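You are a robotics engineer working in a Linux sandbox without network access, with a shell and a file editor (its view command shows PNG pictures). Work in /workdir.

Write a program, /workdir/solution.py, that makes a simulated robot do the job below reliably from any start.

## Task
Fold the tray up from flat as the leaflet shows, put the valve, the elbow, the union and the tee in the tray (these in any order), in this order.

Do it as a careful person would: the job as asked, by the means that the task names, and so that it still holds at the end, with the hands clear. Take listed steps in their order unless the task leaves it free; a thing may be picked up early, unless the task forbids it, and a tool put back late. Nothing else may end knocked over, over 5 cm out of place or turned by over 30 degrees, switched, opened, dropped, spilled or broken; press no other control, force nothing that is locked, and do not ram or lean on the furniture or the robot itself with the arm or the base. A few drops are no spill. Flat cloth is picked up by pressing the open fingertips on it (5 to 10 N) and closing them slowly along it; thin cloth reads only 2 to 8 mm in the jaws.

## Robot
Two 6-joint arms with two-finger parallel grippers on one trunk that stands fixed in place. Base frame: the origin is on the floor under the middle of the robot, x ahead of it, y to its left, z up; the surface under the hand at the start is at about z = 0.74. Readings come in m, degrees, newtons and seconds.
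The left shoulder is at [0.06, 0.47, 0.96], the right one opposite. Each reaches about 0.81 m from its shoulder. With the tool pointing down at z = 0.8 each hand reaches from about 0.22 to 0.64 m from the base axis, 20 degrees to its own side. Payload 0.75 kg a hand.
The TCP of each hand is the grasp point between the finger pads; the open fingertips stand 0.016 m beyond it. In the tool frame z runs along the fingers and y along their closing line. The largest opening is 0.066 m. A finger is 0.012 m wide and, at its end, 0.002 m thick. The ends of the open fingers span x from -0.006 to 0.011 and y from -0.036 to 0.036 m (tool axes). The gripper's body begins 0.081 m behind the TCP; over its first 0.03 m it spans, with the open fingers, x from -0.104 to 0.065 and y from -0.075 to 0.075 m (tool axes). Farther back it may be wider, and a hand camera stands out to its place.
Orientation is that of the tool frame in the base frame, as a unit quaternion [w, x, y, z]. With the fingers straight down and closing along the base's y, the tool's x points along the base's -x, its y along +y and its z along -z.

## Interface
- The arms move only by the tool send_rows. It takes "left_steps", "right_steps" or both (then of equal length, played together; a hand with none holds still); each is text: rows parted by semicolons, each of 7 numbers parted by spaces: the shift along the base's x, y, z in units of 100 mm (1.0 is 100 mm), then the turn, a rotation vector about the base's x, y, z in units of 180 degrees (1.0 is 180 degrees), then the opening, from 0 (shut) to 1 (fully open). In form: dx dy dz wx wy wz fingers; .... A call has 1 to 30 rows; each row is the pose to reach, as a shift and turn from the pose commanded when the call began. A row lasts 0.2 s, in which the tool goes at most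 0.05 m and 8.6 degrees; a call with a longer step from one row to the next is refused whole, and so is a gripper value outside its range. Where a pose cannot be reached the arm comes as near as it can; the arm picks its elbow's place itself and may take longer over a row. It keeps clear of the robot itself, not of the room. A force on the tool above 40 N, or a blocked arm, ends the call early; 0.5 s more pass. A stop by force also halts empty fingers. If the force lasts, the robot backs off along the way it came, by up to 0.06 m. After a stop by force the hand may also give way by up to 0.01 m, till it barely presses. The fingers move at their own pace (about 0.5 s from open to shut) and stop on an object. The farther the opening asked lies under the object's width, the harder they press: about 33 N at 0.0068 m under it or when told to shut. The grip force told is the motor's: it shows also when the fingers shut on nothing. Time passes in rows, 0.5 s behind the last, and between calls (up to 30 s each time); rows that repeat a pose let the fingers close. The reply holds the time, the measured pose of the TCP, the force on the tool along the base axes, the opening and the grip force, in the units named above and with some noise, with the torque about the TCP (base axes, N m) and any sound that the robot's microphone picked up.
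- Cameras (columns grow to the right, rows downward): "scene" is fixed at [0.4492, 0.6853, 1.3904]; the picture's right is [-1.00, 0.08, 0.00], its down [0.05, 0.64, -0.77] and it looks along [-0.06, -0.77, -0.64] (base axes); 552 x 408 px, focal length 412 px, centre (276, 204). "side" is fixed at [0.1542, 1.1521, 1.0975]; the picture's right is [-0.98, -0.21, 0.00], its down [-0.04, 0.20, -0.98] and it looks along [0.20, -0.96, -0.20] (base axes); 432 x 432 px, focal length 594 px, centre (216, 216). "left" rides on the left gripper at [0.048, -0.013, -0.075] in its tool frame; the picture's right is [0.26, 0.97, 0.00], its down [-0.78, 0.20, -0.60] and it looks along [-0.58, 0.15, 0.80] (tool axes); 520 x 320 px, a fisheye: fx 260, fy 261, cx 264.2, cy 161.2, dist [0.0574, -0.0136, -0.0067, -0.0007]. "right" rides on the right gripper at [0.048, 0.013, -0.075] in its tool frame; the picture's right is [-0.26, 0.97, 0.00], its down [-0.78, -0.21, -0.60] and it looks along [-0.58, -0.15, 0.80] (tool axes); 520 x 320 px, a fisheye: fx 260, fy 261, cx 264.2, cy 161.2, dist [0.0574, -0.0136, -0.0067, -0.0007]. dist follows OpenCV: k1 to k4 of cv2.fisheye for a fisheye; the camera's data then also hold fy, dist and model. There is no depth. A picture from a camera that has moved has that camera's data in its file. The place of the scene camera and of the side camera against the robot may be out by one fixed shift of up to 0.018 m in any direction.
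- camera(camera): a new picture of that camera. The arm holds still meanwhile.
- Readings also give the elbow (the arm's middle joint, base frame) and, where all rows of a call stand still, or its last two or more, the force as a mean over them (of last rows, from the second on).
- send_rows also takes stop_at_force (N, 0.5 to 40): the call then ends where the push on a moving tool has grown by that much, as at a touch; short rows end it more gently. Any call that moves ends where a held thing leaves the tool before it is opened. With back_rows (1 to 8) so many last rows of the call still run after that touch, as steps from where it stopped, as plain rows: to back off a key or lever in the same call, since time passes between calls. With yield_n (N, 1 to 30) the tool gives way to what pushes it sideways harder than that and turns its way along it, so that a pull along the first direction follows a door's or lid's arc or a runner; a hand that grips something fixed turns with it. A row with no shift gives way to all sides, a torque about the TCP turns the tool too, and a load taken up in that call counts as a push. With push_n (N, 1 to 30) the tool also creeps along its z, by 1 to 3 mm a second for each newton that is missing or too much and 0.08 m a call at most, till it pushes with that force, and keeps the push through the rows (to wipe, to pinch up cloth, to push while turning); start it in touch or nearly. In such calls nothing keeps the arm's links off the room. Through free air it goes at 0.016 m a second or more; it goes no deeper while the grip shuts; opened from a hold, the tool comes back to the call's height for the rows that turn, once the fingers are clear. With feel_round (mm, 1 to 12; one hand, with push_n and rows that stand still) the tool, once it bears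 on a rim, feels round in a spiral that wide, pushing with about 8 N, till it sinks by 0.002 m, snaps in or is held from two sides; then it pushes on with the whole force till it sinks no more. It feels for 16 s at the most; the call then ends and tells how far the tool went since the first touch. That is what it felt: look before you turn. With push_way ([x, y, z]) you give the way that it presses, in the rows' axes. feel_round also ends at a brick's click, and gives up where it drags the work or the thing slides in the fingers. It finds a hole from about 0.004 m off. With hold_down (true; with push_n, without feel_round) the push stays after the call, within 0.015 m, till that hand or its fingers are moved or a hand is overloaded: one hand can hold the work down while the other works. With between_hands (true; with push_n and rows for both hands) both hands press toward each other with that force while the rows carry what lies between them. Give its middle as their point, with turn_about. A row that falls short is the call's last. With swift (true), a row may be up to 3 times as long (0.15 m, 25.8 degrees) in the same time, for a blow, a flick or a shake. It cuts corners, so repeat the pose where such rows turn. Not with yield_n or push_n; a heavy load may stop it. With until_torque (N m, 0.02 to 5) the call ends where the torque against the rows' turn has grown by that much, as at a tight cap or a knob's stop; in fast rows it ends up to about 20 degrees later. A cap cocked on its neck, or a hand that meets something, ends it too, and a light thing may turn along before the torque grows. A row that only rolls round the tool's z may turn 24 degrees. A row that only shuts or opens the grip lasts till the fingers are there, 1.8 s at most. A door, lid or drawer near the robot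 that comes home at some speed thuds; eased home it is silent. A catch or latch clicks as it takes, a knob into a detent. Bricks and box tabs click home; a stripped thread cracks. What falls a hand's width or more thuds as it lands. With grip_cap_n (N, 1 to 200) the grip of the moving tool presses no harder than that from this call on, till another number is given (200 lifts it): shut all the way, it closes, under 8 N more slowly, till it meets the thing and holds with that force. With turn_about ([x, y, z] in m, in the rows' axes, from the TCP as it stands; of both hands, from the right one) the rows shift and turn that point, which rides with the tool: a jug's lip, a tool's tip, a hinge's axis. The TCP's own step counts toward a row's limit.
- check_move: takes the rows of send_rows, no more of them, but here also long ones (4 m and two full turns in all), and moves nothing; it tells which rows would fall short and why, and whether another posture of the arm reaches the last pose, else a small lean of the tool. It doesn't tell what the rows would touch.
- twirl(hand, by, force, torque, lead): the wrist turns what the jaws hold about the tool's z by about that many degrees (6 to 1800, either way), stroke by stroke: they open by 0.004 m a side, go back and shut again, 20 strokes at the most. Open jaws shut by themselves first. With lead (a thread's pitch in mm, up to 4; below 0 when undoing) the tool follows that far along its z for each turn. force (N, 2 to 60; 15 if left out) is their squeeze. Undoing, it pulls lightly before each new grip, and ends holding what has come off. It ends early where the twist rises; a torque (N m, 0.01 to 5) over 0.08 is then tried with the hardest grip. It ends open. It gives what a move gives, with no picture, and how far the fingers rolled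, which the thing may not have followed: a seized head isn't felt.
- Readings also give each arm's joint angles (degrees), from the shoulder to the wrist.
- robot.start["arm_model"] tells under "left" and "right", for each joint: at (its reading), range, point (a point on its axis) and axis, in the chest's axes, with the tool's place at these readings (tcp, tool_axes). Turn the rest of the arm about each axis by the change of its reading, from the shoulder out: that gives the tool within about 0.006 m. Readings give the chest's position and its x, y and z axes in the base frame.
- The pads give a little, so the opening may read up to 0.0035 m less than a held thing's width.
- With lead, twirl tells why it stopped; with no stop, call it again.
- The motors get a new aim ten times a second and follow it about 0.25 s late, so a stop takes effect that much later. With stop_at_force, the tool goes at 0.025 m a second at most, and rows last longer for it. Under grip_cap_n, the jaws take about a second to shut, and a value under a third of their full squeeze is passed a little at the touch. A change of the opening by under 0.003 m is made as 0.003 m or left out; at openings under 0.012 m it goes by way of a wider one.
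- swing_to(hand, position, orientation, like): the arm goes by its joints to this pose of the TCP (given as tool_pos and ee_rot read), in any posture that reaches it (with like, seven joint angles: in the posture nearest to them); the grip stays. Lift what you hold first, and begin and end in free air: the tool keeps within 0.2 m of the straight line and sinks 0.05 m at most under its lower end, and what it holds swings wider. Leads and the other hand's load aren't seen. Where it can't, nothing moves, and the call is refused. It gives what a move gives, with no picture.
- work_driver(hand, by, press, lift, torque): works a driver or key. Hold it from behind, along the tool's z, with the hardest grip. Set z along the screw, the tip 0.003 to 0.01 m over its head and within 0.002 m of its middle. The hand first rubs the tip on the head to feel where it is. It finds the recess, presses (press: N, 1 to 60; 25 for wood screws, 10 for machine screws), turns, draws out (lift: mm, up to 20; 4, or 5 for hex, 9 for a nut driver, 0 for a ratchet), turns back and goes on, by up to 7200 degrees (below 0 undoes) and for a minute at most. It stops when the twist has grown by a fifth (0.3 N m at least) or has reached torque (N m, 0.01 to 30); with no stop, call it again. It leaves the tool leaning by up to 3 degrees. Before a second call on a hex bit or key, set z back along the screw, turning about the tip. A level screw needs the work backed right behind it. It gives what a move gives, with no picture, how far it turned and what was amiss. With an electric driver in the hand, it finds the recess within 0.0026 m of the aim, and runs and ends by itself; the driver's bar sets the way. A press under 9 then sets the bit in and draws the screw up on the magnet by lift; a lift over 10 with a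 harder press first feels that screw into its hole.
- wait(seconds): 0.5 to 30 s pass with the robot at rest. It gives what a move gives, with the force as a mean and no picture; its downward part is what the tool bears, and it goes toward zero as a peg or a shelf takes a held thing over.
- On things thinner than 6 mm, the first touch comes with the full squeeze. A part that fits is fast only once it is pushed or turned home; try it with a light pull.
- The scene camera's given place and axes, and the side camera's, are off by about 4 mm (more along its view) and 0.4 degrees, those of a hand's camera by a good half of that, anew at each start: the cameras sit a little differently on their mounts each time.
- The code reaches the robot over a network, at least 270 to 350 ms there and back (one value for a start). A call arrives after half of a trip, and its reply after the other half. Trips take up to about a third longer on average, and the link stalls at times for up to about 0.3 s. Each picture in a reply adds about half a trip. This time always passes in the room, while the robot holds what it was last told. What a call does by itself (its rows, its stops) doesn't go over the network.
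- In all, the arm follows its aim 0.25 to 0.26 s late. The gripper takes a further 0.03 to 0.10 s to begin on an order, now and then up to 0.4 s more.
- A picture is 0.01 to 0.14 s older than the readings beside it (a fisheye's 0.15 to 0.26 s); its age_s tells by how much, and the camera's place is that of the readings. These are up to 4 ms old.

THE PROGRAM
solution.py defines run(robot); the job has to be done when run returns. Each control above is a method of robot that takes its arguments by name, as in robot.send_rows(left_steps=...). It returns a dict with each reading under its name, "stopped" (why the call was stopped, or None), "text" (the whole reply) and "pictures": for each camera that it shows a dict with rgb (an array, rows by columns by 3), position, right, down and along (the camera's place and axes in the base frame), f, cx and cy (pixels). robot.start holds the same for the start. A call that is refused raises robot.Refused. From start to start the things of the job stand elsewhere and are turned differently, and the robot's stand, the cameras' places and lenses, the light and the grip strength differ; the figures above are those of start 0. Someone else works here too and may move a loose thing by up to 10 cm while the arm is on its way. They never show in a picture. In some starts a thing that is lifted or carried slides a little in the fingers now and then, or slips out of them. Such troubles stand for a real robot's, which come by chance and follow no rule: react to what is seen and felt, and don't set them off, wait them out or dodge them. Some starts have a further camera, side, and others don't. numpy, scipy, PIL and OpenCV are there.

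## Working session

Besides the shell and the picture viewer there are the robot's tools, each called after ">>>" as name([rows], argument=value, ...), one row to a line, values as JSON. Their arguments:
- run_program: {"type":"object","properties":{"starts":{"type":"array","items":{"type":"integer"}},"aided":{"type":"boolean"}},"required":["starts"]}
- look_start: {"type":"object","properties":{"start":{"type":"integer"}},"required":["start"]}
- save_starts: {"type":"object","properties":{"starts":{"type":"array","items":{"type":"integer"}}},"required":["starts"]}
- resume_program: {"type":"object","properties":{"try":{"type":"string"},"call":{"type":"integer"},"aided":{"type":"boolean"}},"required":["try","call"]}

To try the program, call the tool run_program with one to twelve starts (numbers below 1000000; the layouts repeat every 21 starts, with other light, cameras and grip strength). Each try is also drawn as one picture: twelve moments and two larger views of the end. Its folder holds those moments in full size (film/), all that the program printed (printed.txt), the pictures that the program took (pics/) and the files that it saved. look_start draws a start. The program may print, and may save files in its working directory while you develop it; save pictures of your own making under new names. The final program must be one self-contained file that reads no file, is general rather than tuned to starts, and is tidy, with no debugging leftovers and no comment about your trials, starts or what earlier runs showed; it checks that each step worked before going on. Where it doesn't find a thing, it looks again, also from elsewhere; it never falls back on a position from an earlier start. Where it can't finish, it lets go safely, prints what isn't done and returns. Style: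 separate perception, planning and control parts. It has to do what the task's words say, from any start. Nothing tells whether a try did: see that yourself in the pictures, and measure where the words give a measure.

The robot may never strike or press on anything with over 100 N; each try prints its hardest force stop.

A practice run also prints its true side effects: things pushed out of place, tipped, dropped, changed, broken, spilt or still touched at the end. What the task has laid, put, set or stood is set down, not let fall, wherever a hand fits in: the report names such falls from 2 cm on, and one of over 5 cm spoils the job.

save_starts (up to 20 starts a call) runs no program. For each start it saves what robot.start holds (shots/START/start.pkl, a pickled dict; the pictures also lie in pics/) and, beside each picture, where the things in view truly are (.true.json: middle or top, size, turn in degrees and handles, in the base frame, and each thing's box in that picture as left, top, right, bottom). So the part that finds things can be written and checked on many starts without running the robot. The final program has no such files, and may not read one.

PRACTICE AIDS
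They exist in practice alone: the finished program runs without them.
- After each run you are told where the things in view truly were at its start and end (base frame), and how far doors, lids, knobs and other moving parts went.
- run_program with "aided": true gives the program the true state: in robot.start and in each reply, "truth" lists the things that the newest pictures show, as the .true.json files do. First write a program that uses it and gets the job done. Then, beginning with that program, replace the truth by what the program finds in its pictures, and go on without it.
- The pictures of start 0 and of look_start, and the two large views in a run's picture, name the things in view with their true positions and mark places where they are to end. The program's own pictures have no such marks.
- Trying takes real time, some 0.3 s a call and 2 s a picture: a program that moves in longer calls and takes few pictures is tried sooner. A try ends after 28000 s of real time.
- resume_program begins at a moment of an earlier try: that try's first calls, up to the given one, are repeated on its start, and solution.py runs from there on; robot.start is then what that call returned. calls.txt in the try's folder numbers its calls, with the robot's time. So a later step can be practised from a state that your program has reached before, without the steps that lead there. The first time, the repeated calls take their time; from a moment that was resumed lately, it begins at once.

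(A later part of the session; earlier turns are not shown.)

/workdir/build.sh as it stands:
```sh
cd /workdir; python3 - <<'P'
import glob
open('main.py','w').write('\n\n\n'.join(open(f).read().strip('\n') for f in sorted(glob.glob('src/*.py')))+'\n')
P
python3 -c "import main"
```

```bash
cd /workdir && sh build.sh && sed -n 1,560p main.py
```

```text
"""Fold the van stock tray up from flat, then put the four pipe fittings into it.

Lengths are in metres and forces in newtons. Joint angles are in radians, all other angles in
degrees. The tray's own axes are u (along it, toward the left arm), v (away from the robot) and z.
"""
import re
from collections import namedtuple
from functools import partial
from itertools import product

import cv2
import numpy as np
from scipy.ndimage import map_coordinates
from scipy.spatial.transform import Rotation

X, Y, Z = np.eye(3)
TABLE = 0.74
SIDE = {"left": 1, "right": -1}
HAND = {1: "left", -1: "right"}


class Trouble(Exception):
    """A step could not be carried out."""


# ======================================================================================
# Geometry
# ======================================================================================

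def cos(degrees):
    return np.cos(np.radians(degrees))


def sin(degrees):
    return np.sin(np.radians(degrees))


def norm(vector):
    return np.linalg.norm(vector, axis=-1)


def unit(vector):
    return vector / (norm(vector)[..., None] + 1e-12)


def turn(vector):
    """The rotation matrix of a rotation vector."""
    x, y, z = vector
    angle = np.sqrt(x * x + y * y + z * z) + 1e-12
    skew = np.array([[0, -z, y], [z, 0, -x], [-y, x, 0]]) / angle
    return np.eye(3) + np.sin(angle) * skew + (1 - np.cos(angle)) * skew @ skew


def turn_vector(matrix):
    return Rotation.from_matrix(matrix).as_rotvec()


def nearest_rotation(matrix):
    left, _, right = np.linalg.svd(matrix)
    return left @ right


def heading(degrees):
    return cos(degrees) * X + sin(degrees) * Y


class Chain:
    """The kinematics of one arm."""

    JOINTS = [0, 1, 3, 4, 5, 6]

    def __init__(self, model, chest):
        self.zero = np.radians(model["at"])[self.JOINTS]
        self.limits = np.radians(model["range"])[self.JOINTS]
        self.points = np.array(model["point"])[self.JOINTS] + chest
        self.axes = unit(np.array(model["axis"])[self.JOINTS])
        self.tcp = np.array(model["tcp"]) + chest
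        self.tool = nearest_rotation(np.array(model["tool_axes"]).T)

    def forward(self, q):
        """The tool's place and orientation, the Jacobian there and the joints' places."""
        rot, shift, points, axes = np.eye(3), np.zeros(3), [], []
        for point, axis, angle in zip(self.points, self.axes, q - self.zero):
            points.append(rot @ point + shift)
            axes.append(rot @ axis)
            rot = rot @ turn(axis * angle)
            shift = points[-1] - rot @ point
        place, points, axes = rot @ self.tcp + shift, np.array(points), np.array(axes)
        return place, rot @ self.tool, np.vstack([np.cross(axes, place - points).T, axes.T]), points

    def inverse(self, place, rot, q, margin=0.0):
        """The joint angles nearest to q for a tool pose, and how far they miss it."""
        weight = np.array([1, 1, 1, 0.2, 0.2, 0.2])
        for _ in range(80):
            now, now_rot, jacobian, _ = self.forward(q)
            error = weight * np.r_[place - now, turn_vector(rot @ now_rot.T)]
            if norm(error) < 5e-5:
                break
            jacobian = jacobian * weight[:, None]
            step = jacobian.T @ np.linalg.solve(jacobian @ jacobian.T + 1e-4 * np.eye(6), error)
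            q = q + step * min(1.0, 0.3 / np.abs(step).max())
            q = np.clip(q, self.limits[:, 0] + margin, self.limits[:, 1] - margin)
        return q, norm(error)


# ======================================================================================
# The tray as a set of hinged panels
# ======================================================================================

CARD = 0.003
WALL_HINGE, WALL = 0.0715, 0.0585
WALL_STARTED = 9
EAR_HINGE = 0.105
END_HINGE, OUTER, TOP, INNER = 0.1083, 0.0581, 0.0066, 0.0567

PANEL_CORNERS_MM = {
    "floor": [(-108.3, -71.5), (108.3, -71.5), (108.3, 71.5), (-108.3, 71.5)],
    "wall": [(0, -105), (58.5, -105), (58.5, 105), (0, 105)],
    "ear": [(0, 3.5), (64, 4), (67, 6.5), (67, 40.5), (44, 53), (0, 57)],
    "outer": [(0, -71.5), (58.1, -71.5), (58.1, 71.5), (0, 71.5)],
    "top": [(0, -68.5), (6.6, -68.5), (6.6, 68.5), (0, 68.5)],
    "inner": [(0, -68.5), (56.7, -66.5), (56.7, -50), (59.7, -48), (59.7, -27), (56.7, -25),
              (56.7, 25), (59.7, 27), (59.7, 48), (56.7, 50), (56.7, 66.5), (0, 68.5)],
}
HINGES = ([("wall", side) for side in (1, -1)]
          + [("ear", end, side) for end in (1, -1) for side in (1, -1)]
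          + [(part, end) for end in (1, -1) for part in ("outer", "top", "inner")])

Rim = namedtuple("Rim", "points outward normal plain panel")


def panel_rim(corners_mm, spacing=0.008):
    """Points along a panel's rim, their outward ways, and whether they lie on a plain stretch."""
    corners = np.array(corners_mm) / 1000
    points, outward, plain = [], [], []
    for start, end in zip(corners, np.roll(corners, -1, axis=0)):
        length, along = norm(end - start), unit(end - start)
        count = max(1, round(length / spacing))
        for share in np.r_[0, (np.arange(count) + 0.5) / count]:
            points.append(start + share * (end - start))
            outward.append([along[1], -along[0]])
            plain.append(share > 0 and length > 0.01)
    return np.array(points), np.array(outward), np.array(plain)


PANEL_RIMS = {name: panel_rim(corners) for name, corners in PANEL_CORNERS_MM.items()}


class Tray:
    """The tray at one place, with given hinge angles."""

    def __init__(self, x, y, yaw, angles=None):
        self.middle, self.yaw = np.array([x, y, TABLE]), yaw
        self.u, self.v = heading(yaw + 90), heading(yaw)
        self.angle = dict(zip(HINGES, np.zeros(len(HINGES)) if angles is None else angles))

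    def point(self, u, v, z):
        return self.middle + u * self.u + v * self.v + z * Z

    def local(self, point):
        return (point - self.middle) @ np.array([self.u, self.v, Z]).T

    def end_panels(self, end):
        """Name, hinge point and direction of the three panels of one end flap."""
        panels, root, angle = [], self.point(end * END_HINGE, 0, CARD / 2), 0
        for name, length in (("outer", OUTER), ("top", TOP), ("inner", INNER)):
            angle += self.angle[name, end]
            along = end * self.u * cos(angle) + Z * sin(angle)
            panels.append((name, root, along))
            root = root + length * along
        return panels

    def flap_height(self, end):
        """How high the free edge of an end flap stands."""
        _, root, along = self.end_panels(end)[-1]
        return (root + INNER * along)[2] - TABLE

    def is_doubled(self, end):
        """Whether an end flap stands rolled over."""
        return self.angle["outer", end] > 78 and self.angle["top", end] + self.angle["inner", end] > 140

    def holds(self, point):
        return bool((np.abs(self.local(point)[:2]) < (0.095, 0.065)).all())

    def panels(self):
        """Name, origin and the two axes of every panel."""
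        panels = [("floor", self.point(0, 0, CARD / 2), self.u, self.v)]
        for side in (1, -1):
            root, angle = self.point(0, side * WALL_HINGE, CARD / 2), self.angle["wall", side]
            along = side * self.v * cos(angle) + Z * sin(angle)
            inward = Z * cos(angle) - side * self.v * sin(angle)
            panels.append(("wall", root, along, self.u))
            for end in (1, -1):
                ear = self.angle["ear", end, side]
                panels.append(("ear", root + end * EAR_HINGE * self.u,
                               end * self.u * cos(ear) + inward * sin(ear), along))
        for end in (1, -1):
            panels += [panel + (self.v,) for panel in self.end_panels(end)]
        return panels

    def rim(self):
        parts = []
        for index, (name, origin, first, second) in enumerate(self.panels()):
            points, outward, plain = PANEL_RIMS[name]
            axes = np.array([first, second])
            parts.append((origin + points @ axes, outward @ axes,
                          np.tile(np.cross(first, second), (len(plain), 1)),
                          plain, np.full(len(plain), index)))
        return Rim(*map(np.concatenate, zip(*parts)))


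# ======================================================================================
# The fittings as sets of cylinders
# ======================================================================================

# parts: the two ends and the radius of each cylinder, in mm. grips: the direction of the finger's
# breadth and the point gripped. slot: how far from the tray's middle line the fitting is put.
UNION_HEIGHT = 0.043
Kind = namedtuple("Kind", "metal parts grips grip_height width slot")
FITTINGS = {
    "valve": Kind("brass", [((-27, 0, 15), (27, 0, 15), 14), ((0, 0, 15), (0, 0, 42), 7),
                            ((-22, 0, 42), (22, 0, 42), 5)],
                  [(0, (0, 0))], 0.015, 0.031, 0.036),
    "union": Kind("steel", [((0, 0, 0), (0, 0, 43), 16), ((0, 0, 14), (0, 0, 29), 20)],
                  [(angle, (0, 0)) for angle in (0, 45, 90, 135)], 0.022, 0.038, 0.036),
    "elbow": Kind("copper", [((-14, -10.5, 12), (22.5, -10.5, 12), 12), ((-10.5, -14, 12), (-10.5, 22.5, 12), 12)],
                  [(0, (-0.007, 0)), (90, (0, -0.007))], 0.013, 0.045, 0.036),
    "tee": Kind("copper", [((-33, -10.5, 12), (33, -10.5, 12), 12), ((0, -10.5, 12), (0, 22.5, 12), 12)],
                [(0, (0, 0))], 0.013, 0.045, 0.029),
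}


class Fitting(namedtuple("Fitting", "kind place yaw score")):
    """A fitting as seen: the place is that of its foot, and the score tells how well it matched."""

    def point(self, x, y, z):
        return self.place + x * heading(self.yaw) + y * heading(self.yaw + 90) + z * Z


# ======================================================================================
# Perception: cameras
# ======================================================================================

CARD_WARMTH = 0.45


def table_grid(xs, ys, height=0.0):
    x, y = np.meshgrid(xs, ys, indexing="ij")
    return np.stack([x, y, 0 * x + TABLE + height], axis=-1)


class View:
    """One picture, with the camera's place as it was reported."""

    def __init__(self, name, picture, arm=None):
        self.name, self.rgb = name, picture["rgb"]
        self.reported = (np.array(picture["position"], float), nearest_rotation(
            np.column_stack([picture["right"], picture["down"], picture["along"]])))
        self.place, self.rot = self.reported
        self.dist = list(picture["dist"]) if picture.get("model") == "fisheye" else None
        self.focal = np.array([picture["f"], picture.get("fy", picture["f"])])
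        self.centre = np.array([picture["cx"], picture["cy"]]) - 0.5
        self.mount = arm.chain.forward(arm.read)[:3:2] if arm else None
        colour = self.rgb.astype(np.float32) + 4
        self.warmth = np.log(colour[..., 0] / colour[..., 2])
        self.redness = np.log(colour[..., 0] / colour[..., 1])
        self.light = colour.mean(axis=2)
        self.dark = 0.3 * np.percentile(self.light, 90)

    def spread(self, angle):
        """The fisheye's image radius for a ray at this angle to its axis."""
        return angle * np.polyval(np.r_[self.dist[::-1], 1], angle ** 2)

    def project(self, points):
        local = (points - self.place) @ self.rot
        if self.dist is None:
            return self.centre + self.focal * local[..., :2] / np.maximum(local[..., 2:], 1e-3)
        radius = norm(local[..., :2]) + 1e-12
        angle = np.minimum(np.arctan2(radius, local[..., 2]), 1.5)
        return self.centre + self.focal * local[..., :2] * (self.spread(angle) / radius)[..., None]

    def sample(self, image, pixels, fill=np.nan, order=1):
        return map_coordinates(image, [pixels[..., 1], pixels[..., 0]], order=order, cval=fill)

    def learn_colours(self):
        """Sort the pixels by their colour against that of the bare table."""
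        pixels = self.project(table_grid(np.arange(0.3, 0.64, 0.01), np.arange(-0.5, 0.5, 0.01)))
        bright = self.sample(self.light, pixels) > 1.5 * self.dark
        warmth, red = (image - (np.percentile(self.sample(image, pixels)[bright], 25) if bright.sum() > 50 else 0.03)
                       for image in (self.warmth, self.redness))
        self.cardness, self.lit = warmth / CARD_WARMTH, self.light > 0.6 * self.dark
        self.card = (self.cardness > 0.6) & (self.cardness < 1.9) & self.lit
        self.bare = (self.cardness < 0.45) & (self.light > self.dark)
        self.evidence = self.card.astype(np.float32) - self.bare
        red, yellow = (cv2.GaussianBlur(image, (0, 0), 0.7) for image in (red, warmth - red))
        filled = np.where(self.light > self.dark, self.light, 2.5 * self.dark)
        backdrop = cv2.medianBlur(np.uint8(filled - 4), 131 if self.dist else 71) + 4.0
        metals = {"brass": yellow > np.maximum(0.42, 0.22 + 1.3 * red),
                  "copper": red > np.clip(0.12 + 0.55 * yellow, 0.22, 0.5),
                  "steel": (self.cardness < 0.7) & (np.abs(np.log(self.light / backdrop)) > 0.17) & (self.light > self.dark)}
        self.metal = {name: mask & (self.light > 0.4 * self.dark) for name, mask in metals.items()}

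    def ignore_floor(self, table_edge):
        """Take no colour beyond the table's near edge as evidence of card."""
        xs, ys = np.linspace(table_edge - 0.3, table_edge + 0.005, 30), np.linspace(-0.7, 0.7, 70)
        grid = table_grid(xs, ys)
        outline = np.vstack([grid[0], grid[:, -1], grid[-1, ::-1], grid[::-1, 0]])
        cv2.fillPoly(self.evidence, [np.int32(self.project(outline))], 0)


# ======================================================================================
# Perception: the tray
# ======================================================================================

Fit = namedtuple("Fit", "state cov match")
LEAST_MATCH, GOOD_MATCH = 0.8, 0.92
DOUBT_PIXELS = {"wall": 20, "ear": 250, "flap": 20}
HINGE_GROUPS = HINGES[:6] + [("flap", 1), ("flap", -1)]
LIKELY_ANGLES = {
    "wall": [[angle] for angle in range(0, 111, 5)],
    "ear": [[85]] + [[angle] for angle in range(-45, 16, 10)],
    "flap": [[90, 84, 96]] + [[outer, bend, bend] for outer in range(0, 71, 10) for bend in (0, 4, 8, 12, 16, 24, 32, 40, 50)],
}


def silhouette_mask(view, rim):
    mask = np.zeros(view.light.shape, np.uint8)
    for face in (0.5, -0.5):
        pixels = np.round(view.project(rim.points + face * CARD * rim.normal) * 8).astype(np.int32)
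        for panel in np.unique(rim.panel):
            cv2.fillPoly(mask, [pixels[rim.panel == panel]], 1, shift=3)
    return mask


def silhouette(view, tray):
    """The rim points on the tray's outline: indices, card faces, pixels and outward normals."""
    rim = tray.rim()
    sight = view.place - rim.points
    face = np.sign((sight * rim.normal).sum(1)) * np.where((sight * rim.outward).sum(1) > 0, -0.5, 0.5)
    lift = CARD * face[:, None] * rim.normal
    pixels = view.project(rim.points + lift)
    along = view.project(rim.points + lift + 0.001 * np.cross(rim.normal, rim.outward)) - pixels
    normals = unit(along[:, ::-1] * [1, -1])
    inner = view.project(rim.points - lift - CARD * rim.outward)
    normals *= np.sign(((pixels - inner) * normals).sum(1))[:, None]
    mask = silhouette_mask(view, rim).astype(np.float32)
    free = rim.plain.copy()
    for distance in (2.5, 5):
        free &= view.sample(mask, pixels + distance * normals, fill=1) < 0.3
    return np.flatnonzero(free), face[free], pixels[free], normals[free]


def find_edges(view, pixels, normals, reach):
    """Along each normal, the nearest step from card to bare table, and whether there is one."""
    steps = np.arange(-reach - 5, reach + 5.1, 0.5)
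    lines = pixels[:, None] + steps[:, None] * normals[:, None]

    def mean_over(values, first, last):
        return sum(np.roll(values, -k, axis=1) for k in range(first, last)) / (last - first)

    card = mean_over(view.sample(view.card.astype(np.float32), lines, 0), -10, -4)
    bare = mean_over(view.sample(view.bare.astype(np.float32), lines, 0), 4, 10)
    level = view.sample(np.clip(view.cardness, 0, 1), lines, 0)
    drop = mean_over(level, -4, 0) - mean_over(level, 1, 5)
    score = np.where(np.minimum(card, bare) > 0.75, drop, 0) - 0.006 * np.abs(steps)
    score[:, :10] = score[:, -10:] = -1
    rows, best = np.arange(len(pixels)), score.argmax(axis=1)
    before, peak, after = (drop[rows, best + k] for k in (-1, 0, 1))
    shift = np.clip(0.25 * (after - before) / np.maximum(2 * peak - before - after, 0.02), -0.5, 0.5)
    return steps[best] + shift, score[rows, best] > 0.15


def outline_scores(view, tray, places, gap):
    """How well the tray's outline fits the picture at each of many places (x, y, yaw)."""
    rim = tray.rim()
    if any(abs(angle) > 20 for angle in tray.angle.values()):
        chosen = silhouette(view, tray)[0][::2]
    else:
        chosen = np.flatnonzero(rim.plain & (np.abs(tray.local(rim.points + 0.004 * rim.outward)[:, :2])
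                                             > [0.232, 0.115]).any(axis=1))[::2]
    points = rim.points[chosen]
    out = unit(np.cross(view.place - points, np.cross(rim.normal, rim.outward)[chosen]))
    out *= np.sign((out * rim.outward[chosen]).sum(1))[:, None]
    level = np.abs(rim.normal[chosen, 2:]) > 0.94
    out = np.where(level, rim.outward[chosen], out)
    u, v = heading(places[:, 2:] + 90), heading(places[:, 2:])
    middles = np.column_stack([places[:, :2], np.full(len(places), TABLE)])
    found = []
    for way in (-1, 1):
        local = tray.local(points + way * gap * out)
        world = middles[:, None] + local[:, :1] * u[:, None] + local[:, 1:2] * v[:, None] + local[:, 2:] * Z
        found.append(-way * view.sample(view.evidence, view.project(world), 0, order=0))
    return np.minimum(*found).sum(axis=1)


class Tracker:
    """Kalman filter for the tray's place and hinges, and for the errors of arms and cameras."""

    PLACE, ANGLES = slice(0, 3), slice(3, 15)
    CAMERA = {"left": slice(15, 27), "right": slice(27, 39), "scene": slice(39, 45)}
    ARM_SIGMA = np.r_[np.radians([0.5, 0.5, 0.5, 1.5, 1.5, 3]), [0.002] * 3, [0.005] * 3]
    SCENE_SIGMA = np.r_[[0.012] * 3, [0.01] * 3]
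    WOBBLE = np.r_[[0.001] * 3, [0.005] * 3]
    PIXEL_SIGMA = 2.0

    def __init__(self):
        self.state, self.match = np.zeros(45), 0
        self.state[self.PLACE] = 0.42, 0, 0
        self.cov = np.diag(np.r_[0.1, 0.1, 30, [0.3] * 12, self.ARM_SIGMA, self.ARM_SIGMA,
                                 self.SCENE_SIGMA] ** 2)

    def tray(self, state=None):
        state = self.state if state is None else state
        return Tray(*state[self.PLACE], state[self.ANGLES])

    def joint_offsets(self, hand):
        return self.state[self.CAMERA[hand]][:6]

    def reset(self, index, value, sigma):
        self.cov[index, :] = self.cov[:, index] = 0
        self.state[index], self.cov[index, index] = value, sigma ** 2

    def expect_place(self, place, shift=0.012, yaw=4.0):
        for index, sigma in enumerate((shift, shift, yaw)):
            self.reset(index, place[index], sigma)

    def expect_angle(self, hinge, angle, sigma):
        self.reset(self.ANGLES.start + HINGES.index(hinge), angle, sigma)

    def loosen(self, shift=0.008, yaw=3.0, angle=1.0):
        """Allow for the tray having been handled since it was last seen."""
        self.cov[:9, :9] += np.diag(np.r_[shift, shift, yaw, [angle] * 6] ** 2)

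    def aim(self, view, state=None):
        """Give the view the camera pose that the state holds to be true."""
        state = self.state if state is None else state
        place, rot = view.reported
        errors = state[self.CAMERA[view.name]]
        place, rot = place + rot @ errors[-6:-3], rot @ turn(errors[-3:])
        if view.mount:
            tcp, jacobian = view.mount
            twist = jacobian @ errors[:6] + (state[45:] if len(state) > 45 else 0)
            place, rot = tcp + twist[:3] + turn(twist[3:]) @ (place - tcp), turn(twist[3:]) @ rot
        view.place, view.rot = place, rot

    def search(self, views):
        """Put the tray at the place on the table where its outline fits the views best."""
        yaws = np.arange(-90, 90, 5) if max(self.state[self.ANGLES]) < 5 else self.tray().yaw + np.arange(-45, 46, 5)
        places = np.stack(np.meshgrid(np.arange(0.27, 0.6, 0.015), np.arange(-0.27, 0.27, 0.015), yaws), -1).reshape(-1, 3)
        scores = sum(outline_scores(view, self.tray(), places, 0.016) for view in views)
        self.expect_place(places[scores.argmax()])

    def choose_angles(self, views, group):
        """Bend a group of hinges so that the silhouette covers the most card and the least table.

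        In doubt the hinges stay as they were expected to be.
        """
        hinges = [(part, group[1]) for part in ("outer", "top", "inner")] if group[0] == "flap" else [group]
        options, scores = [[self.tray().angle[hinge] for hinge in hinges]] + LIKELY_ANGLES[group[0]], []
        for option in options:
            tray = self.tray()
            tray.angle.update(zip(hinges, option))
            scores.append(sum((view.evidence * silhouette_mask(view, tray.rim())).sum() for view in views))
        scores[0] += DOUBT_PIXELS[group[0]]
        for hinge, angle in zip(hinges, options[int(np.argmax(scores))]):
            self.expect_angle(hinge, angle, 6)

    def linearise(self, view, state, reach):
        """The outline's distances from the picture's edges, and their slopes over the state."""
        self.aim(view, state)
        chosen, face, pixels, normals = silhouette(view, self.tray(state))
        if not len(chosen):
            return np.zeros(0), np.zeros((0, len(state))), 0
        distance, found = find_edges(view, pixels, normals, reach)
        open_view = sum(np.abs(view.sample(view.evidence, pixels + way * normals, 0)) for way in (-5, 5)) > 1.8
        chosen, face, normals = chosen[found], face[found, None], normals[found]

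        def along_normals(trial, points):
            self.aim(view, trial)
            return (view.project(points) * normals).sum(1)

        def outline(trial):
            rim = self.tray(trial).rim()
            return rim.points[chosen] + CARD * face * rim.normal[chosen]

        points = outline(state)
        base, slopes = along_normals(state, points), np.zeros((len(chosen), len(state)))
        for index in np.r_[:15, self.CAMERA[view.name], 45:51]:
            trial = state.copy()
            trial[index] += 1e-5
            slopes[:, index] = (along_normals(trial, outline(trial) if index < 15 else points) - base) / 1e-5
        return distance[found], slopes, open_view.sum()

    def solve(self, views):
        """The state that explains the edges in the views best, starting from the present one."""
        size = len(self.state)
        prior = np.r_[self.state, np.zeros(6 * len(views))]
        information = np.diag(np.r_[np.zeros(size), np.tile(self.WOBBLE ** -2, len(views))])
        information[:size, :size] = np.linalg.inv(self.cov)
        state, own = prior.copy(), [np.r_[:size, size + 6 * number + np.arange(6)] for number in range(len(views))]
        for reach in (26, 18, 12, 7, 4, 3):
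            distances, slopes, visible = [], [], 0
            for view, indices in zip(views, own):
                distance, slope, count = self.linearise(view, state[indices], reach)
                slopes.append(np.zeros((len(distance), len(state))))
                slopes[-1][:, indices] = slope
                distances.append(distance)
                visible += count
            distances, slopes, step = np.concatenate(distances), np.vstack(slopes), np.zeros(len(state))
            for scale in np.maximum(reach / np.array([2, 3, 4]), 1.0):
                weight = 1 / (1 + ((distances - slopes @ step) / scale) ** 2) / max(scale, self.PIXEL_SIGMA) ** 2
                hessian = information + slopes.T @ (slopes * weight[:, None])
                step = np.linalg.solve(hessian, slopes.T @ (weight * distances) - information @ (state - prior))
            state = state + step
        for view, indices in zip(views, own):
            self.aim(view, state[indices])
        matched = (np.abs(distances - slopes @ step) < 2).sum()
        return Fit(state[:size], np.linalg.inv(hessian)[:size, :size], matched / max(visible, 60))

    def update(self, views, groups=()):
        """Fit the views, not knowing how far the given groups of hinges are bent. Tells if it worked."""
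        prior, fits = Fit(self.state, self.cov, LEAST_MATCH), []
        for lost in (False, True):
            self.state, self.cov = prior.state.copy(), prior.cov.copy()
            for view in views:
                self.aim(view)
            if lost or self.cov[0, 0] > 0.05 ** 2:
                self.search(views)
            for _ in range(3):
                for group in groups:
                    self.choose_angles(views, group)
                fits.append(self.solve(views))
                moved = np.abs(fits[-1].state - self.state)[self.PLACE]
                self.state[self.PLACE] = fits[-1].state[self.PLACE]
                if (moved < (0.004, 0.004, 1.5)).all():
                    break
            if fits[-1].match > GOOD_MATCH:
                break
        best = fits[-1] if fits[-1].match > GOOD_MATCH else max([prior] + fits, key=lambda fit: fit.match)
        self.state, self.cov, self.match = best
        if best is not fits[-1]:
            for view in views:
                self.aim(view)
        return best is not prior


# ======================================================================================
# Perception: the table and the fittings
# ======================================================================================

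ROBOT_FRONT = 0.2


def find_table_edge(views):
    """The x at which the bare table begins; with no edge in sight, it reaches in under the robot's stand."""
    xs, votes = np.arange(0.12, 0.38, 0.004), 0
    for view in views:
        pixels = view.project(table_grid(xs, np.arange(-0.55, 0.55, 0.01)))
        bare = view.sample(view.bare.astype(np.float32), pixels)
        steps = np.minimum(bare[5:-3], bare[8:]) - np.maximum(bare[:-8], bare[3:-5])
```

```bash
cd /workdir && cat exp.py | tail -50; cat harness.py
```

```text
import numpy as np,main as M
from main import *
def slips(job,P):
    "load, letting each fitting fall once at the top of its first lift"
    sd=M.Job.set_down;done=set();tr=M.Job.transfer
    def transfer(self,kind,grasp):self.kind=kind;return tr(self,kind,grasp)
    def set_down(self,hand,way):
        if self.kind not in done:
            done.add(self.kind);arm=self.hands.arm[hand];up=raised(arm.goal,0.075)
            self.hands.move({hand:[up._replace(rot=leaning(up.rot,(toward_shoulder(arm,up.place),20)))]});self.hands.grip(hand,0.066);self.hands.grip(hand,0);print('>> dropped',self.kind)
        return sd(self,hand,way)
    M.Job.set_down,M.Job.transfer=set_down,transfer
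    job.for_each_fitting(job.load);print('UNDONE',job.undone())
"dev harness: logs calls, saves pictures and checkpoints; not part of the final program"
import sys,os,pickle,traceback,time,numpy as np,cv2
import main as M
np.set_printoptions(precision=4,suppress=True,linewidth=220)
class Proxy:
    def __init__(s,robot,n=0): s.r=robot;s.start=robot.start;s.Refused=robot.Refused;s.n=n;s.truth={};s.seen=[];s.yaw=0;s.t=0;s.tr(robot.start)
    def tr(s,r):
        for t in r.get('truth',[]): s.truth[t['name']]=t
        s.seen=[t['name'] for t in r.get('truth',[])];s.t=r.get('time',getattr(s,'t',0))
    def __getattr__(s,k):
        f=getattr(s.r,k)
        def g(**kw):
            try: r=f(**kw)
            except s.Refused as e: print('   !! refused',k,str(e)[:200]);raise
            s.n+=1;s.tr(r);s.last=r
            for l in r['text'].split('\n'):
                if l and not l.startswith(('left_','right_','time','chest','left joints','right joints','stops so far')) and k!='camera': print('   !!',s.n,l[:200])
            return r
        return g
    def tray(s):
        "true tray as M.Tray (angles known for seen parts only)"
        T=s.truth
        if 'tray' not in T: return None
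        t=T['tray'];yaw=t['yaw']
        for n in('tray front wall','tray back wall'):
            if n in s.seen and t['tilt']<3: ax=T[n]['axis'];yaw=np.degrees(np.arctan2(ax[1],ax[0]))
        ref=getattr(s,'yaw',0);y=(yaw-90-ref+90)%180-90+ref;e=1 if abs((t['yaw']-90-y+180)%360-180)<90 else -1
        tr=M.Tray(*t['centre'][:2],y);E={'right':e,'left':-e};S={'front':e,'back':-e};tr.known=[]
        for n,x in T.items():
            if 'now' not in x: continue
            w=n.split()[1:]
            k=('wall',S[w[0]]) if w[0] in S else ('ear',E[w[0]],S[w[1]]) if w[-1]=='ear' else ('top',E[w[0]]) if w[-1]=='top' else (w[1],E[w[0]])
            tr.angle[k]=x['now']
            if n in s.seen: tr.known.append(k)
        tr.tilt=t['tilt'];return tr
def fmt(t):
    a=['%.0f'%t.angle[k]+('' if k in getattr(t,'known',M.HINGES) else '?') for k in M.HINGES]
    return '(%.0f %.0f %.1f%s) W %s E %s L %s R %s'%(t.middle[0]*1e3,t.middle[1]*1e3,t.yaw,' t%d'%t.tilt if getattr(t,'tilt',0) else '',' '.join(a[:2]),' '.join(a[2:6]),' '.join(a[6:9]),' '.join(a[9:]))
def overlay(view,tray):
    im=view.rgb.copy();rim=tray.rim()
    for q in view.project(rim.points[rim.plain]): cv2.circle(im,tuple(np.round(q).astype(int)),0,(0,0,255),-1)
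    return im
def go(robot,resume=None,at=None,first=0,last=99,verbose=True,extra=None,true_fittings=False):
    sys.stdout=open('log.txt','w',buffering=1);os.makedirs('st',exist_ok=True)
    P=Proxy(robot)
    if resume:
        import glob
        job,P.n,P.truth=pickle.load(open(glob.glob(f'/workdir/runs/{resume}*/st/'+(f'at{at}' if at else f'ck{first}')+'.pkl')[0],'rb'));job.hands.robot=P;P.tr(robot.start)
    if resume:
        for k,v in vars(M.Job(P)).items(): vars(job).setdefault(k,v)
    if not resume: job=M.Job(P)
    perf=M.Job.perform
    def perf2(self,plan,*which):
        job.hands.robot=None;pickle.dump((job,P.n,P.truth),open(f'st/at{P.n}.pkl','wb'));job.hands.robot=P
        print('-- perform',plan.__name__,which);return perf(self,plan,*which)
    M.Job.perform=perf2
    move,pic,upd=M.Hands.move,M.Hands.picture,M.Tracker.update
    def move2(self,paths,*a,**kw):
        try: move(self,paths,*a,**kw)
        finally:
          if verbose:
            o=f'[{P.n}]';est=job.tracker.tray()
            for h in paths:
                A=self.arm[h];p,R=A.pose();e=np.array([est.u,est.v,M.Z])@(p-A.goal.place)*1e3
                o+=' %s e=%s/%.1f'%(h[0],np.round(e).astype(int),np.degrees(M.norm(M.turn_vector(R@A.goal.rot.T))))
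                o+=' d%.0f'%(A.drop*1e3)
                if M.norm(A.goal.force)>0 or M.norm(e)>8:o+=' F=%s'%np.round(np.array([est.u,est.v,M.Z])@P.last[h+'_wrist_force']).astype(int)
            for h,A in self.arm.items():
                if h not in paths and M.norm(A.goal.force)>0 and h+'_wrist_force' in P.last:o+=' H=%s'%np.round(np.array([est.u,est.v,M.Z])@P.last[h+'_wrist_force']).astype(int)
            t=P.tray();print(o,fmt(t) if t else '',*[f'{h[0]}o={self.arm[h].opening*1e3:.0f}' for h in paths])
    def pic2(self,cam):
        v=pic(self,cam);v.n=P.n;pickle.dump(dict(view=v,cam=cam,pic={'rgb':v.rgb},truth=P.truth,seen=P.seen,tray=P.tray(),state=job.tracker.state,cov=job.tracker.cov) if 0 else dict(cam=cam,pic=P.last['pictures'][cam],mount=v.mount,truth=P.truth,seen=P.seen,tray=P.tray(),state=job.tracker.state,cov=job.tracker.cov),open(f'st/pic{P.n}.pkl','wb'));return v
    def upd2(self,views,*a,**kw):
        s0,c0=self.state.copy(),self.cov.copy()
        g=upd(self,views,*a,**kw);P.yaw=self.tray().yaw;t=P.tray()
        pickle.dump(dict(state=s0,cov=c0,pics=[v.n for v in views],after=self.state.copy(),good=g),open(f'st/fit{P.n}.pkl','wb'))
        for v in views: cv2.imwrite(f'st/ov{v.n}.png',overlay(v,self.tray())[...,::-1])
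        print(f'[{P.n}] FIT',g,'%.2f'%self.match,fmt(self.tray()),'\n      true',fmt(t) if t else '');return g
    ff=M.identify
    def ff2(found,known):
        r=ff(found,known);o=''
        for k,f in r.items():
            t=P.truth.get(k)
            if k in known or not isinstance(found,list): continue
            sym={'valve':180,'union':1}.get(k,360)
            o+=' %s %.2f (%.0f %.0f)'%(k,f.score,*f.place[:2]*1e3)+(' err %.0f/%.0f%s;'%(M.norm(f.place[:2]-t['centre'][:2])*1e3,(f.yaw-t['yaw']+sym/2)%sym-sym/2,' TILT%d'%t['tilt'] if t['tilt']>10 else '') if t else '')
        if o:print(f'[{P.n}] FIND'+o)
        return r
    M.identify=ff2
    M.Hands.move,M.Hands.picture,M.Tracker.update=move2,pic2,upd2
    try:
        for i,step in enumerate(job.steps()):
            if i<first:continue
            job.hands.robot=None;pickle.dump((job,P.n,P.truth),open(f'st/ck{i}.pkl','wb'));job.hands.robot=P
            print(f'== step {i} at call {P.n} t={P.t}')
            if i>last:break
            step()
            if i==0:print('table edge',job.table_edge)
        else:
            job.hands.robot=None;pickle.dump((job,P.n,P.truth),open(f'st/ck{i+1}.pkl','wb'));job.hands.robot=P;print(f'== step {i+1} at call {P.n} t={P.t}')
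        print('UNDONE',len(job.undone()))
        if extra: extra(job,P)
    except M.Trouble as e: print('GIVEUP',e)
    except Exception: print('CRASH',*traceback.format_exc().split('\n')[-8:],sep='\n')
    finally: M.Hands.move,M.Hands.picture,M.Tracker.update=move,pic,upd;M.identify=ff;M.Job.perform=perf
```

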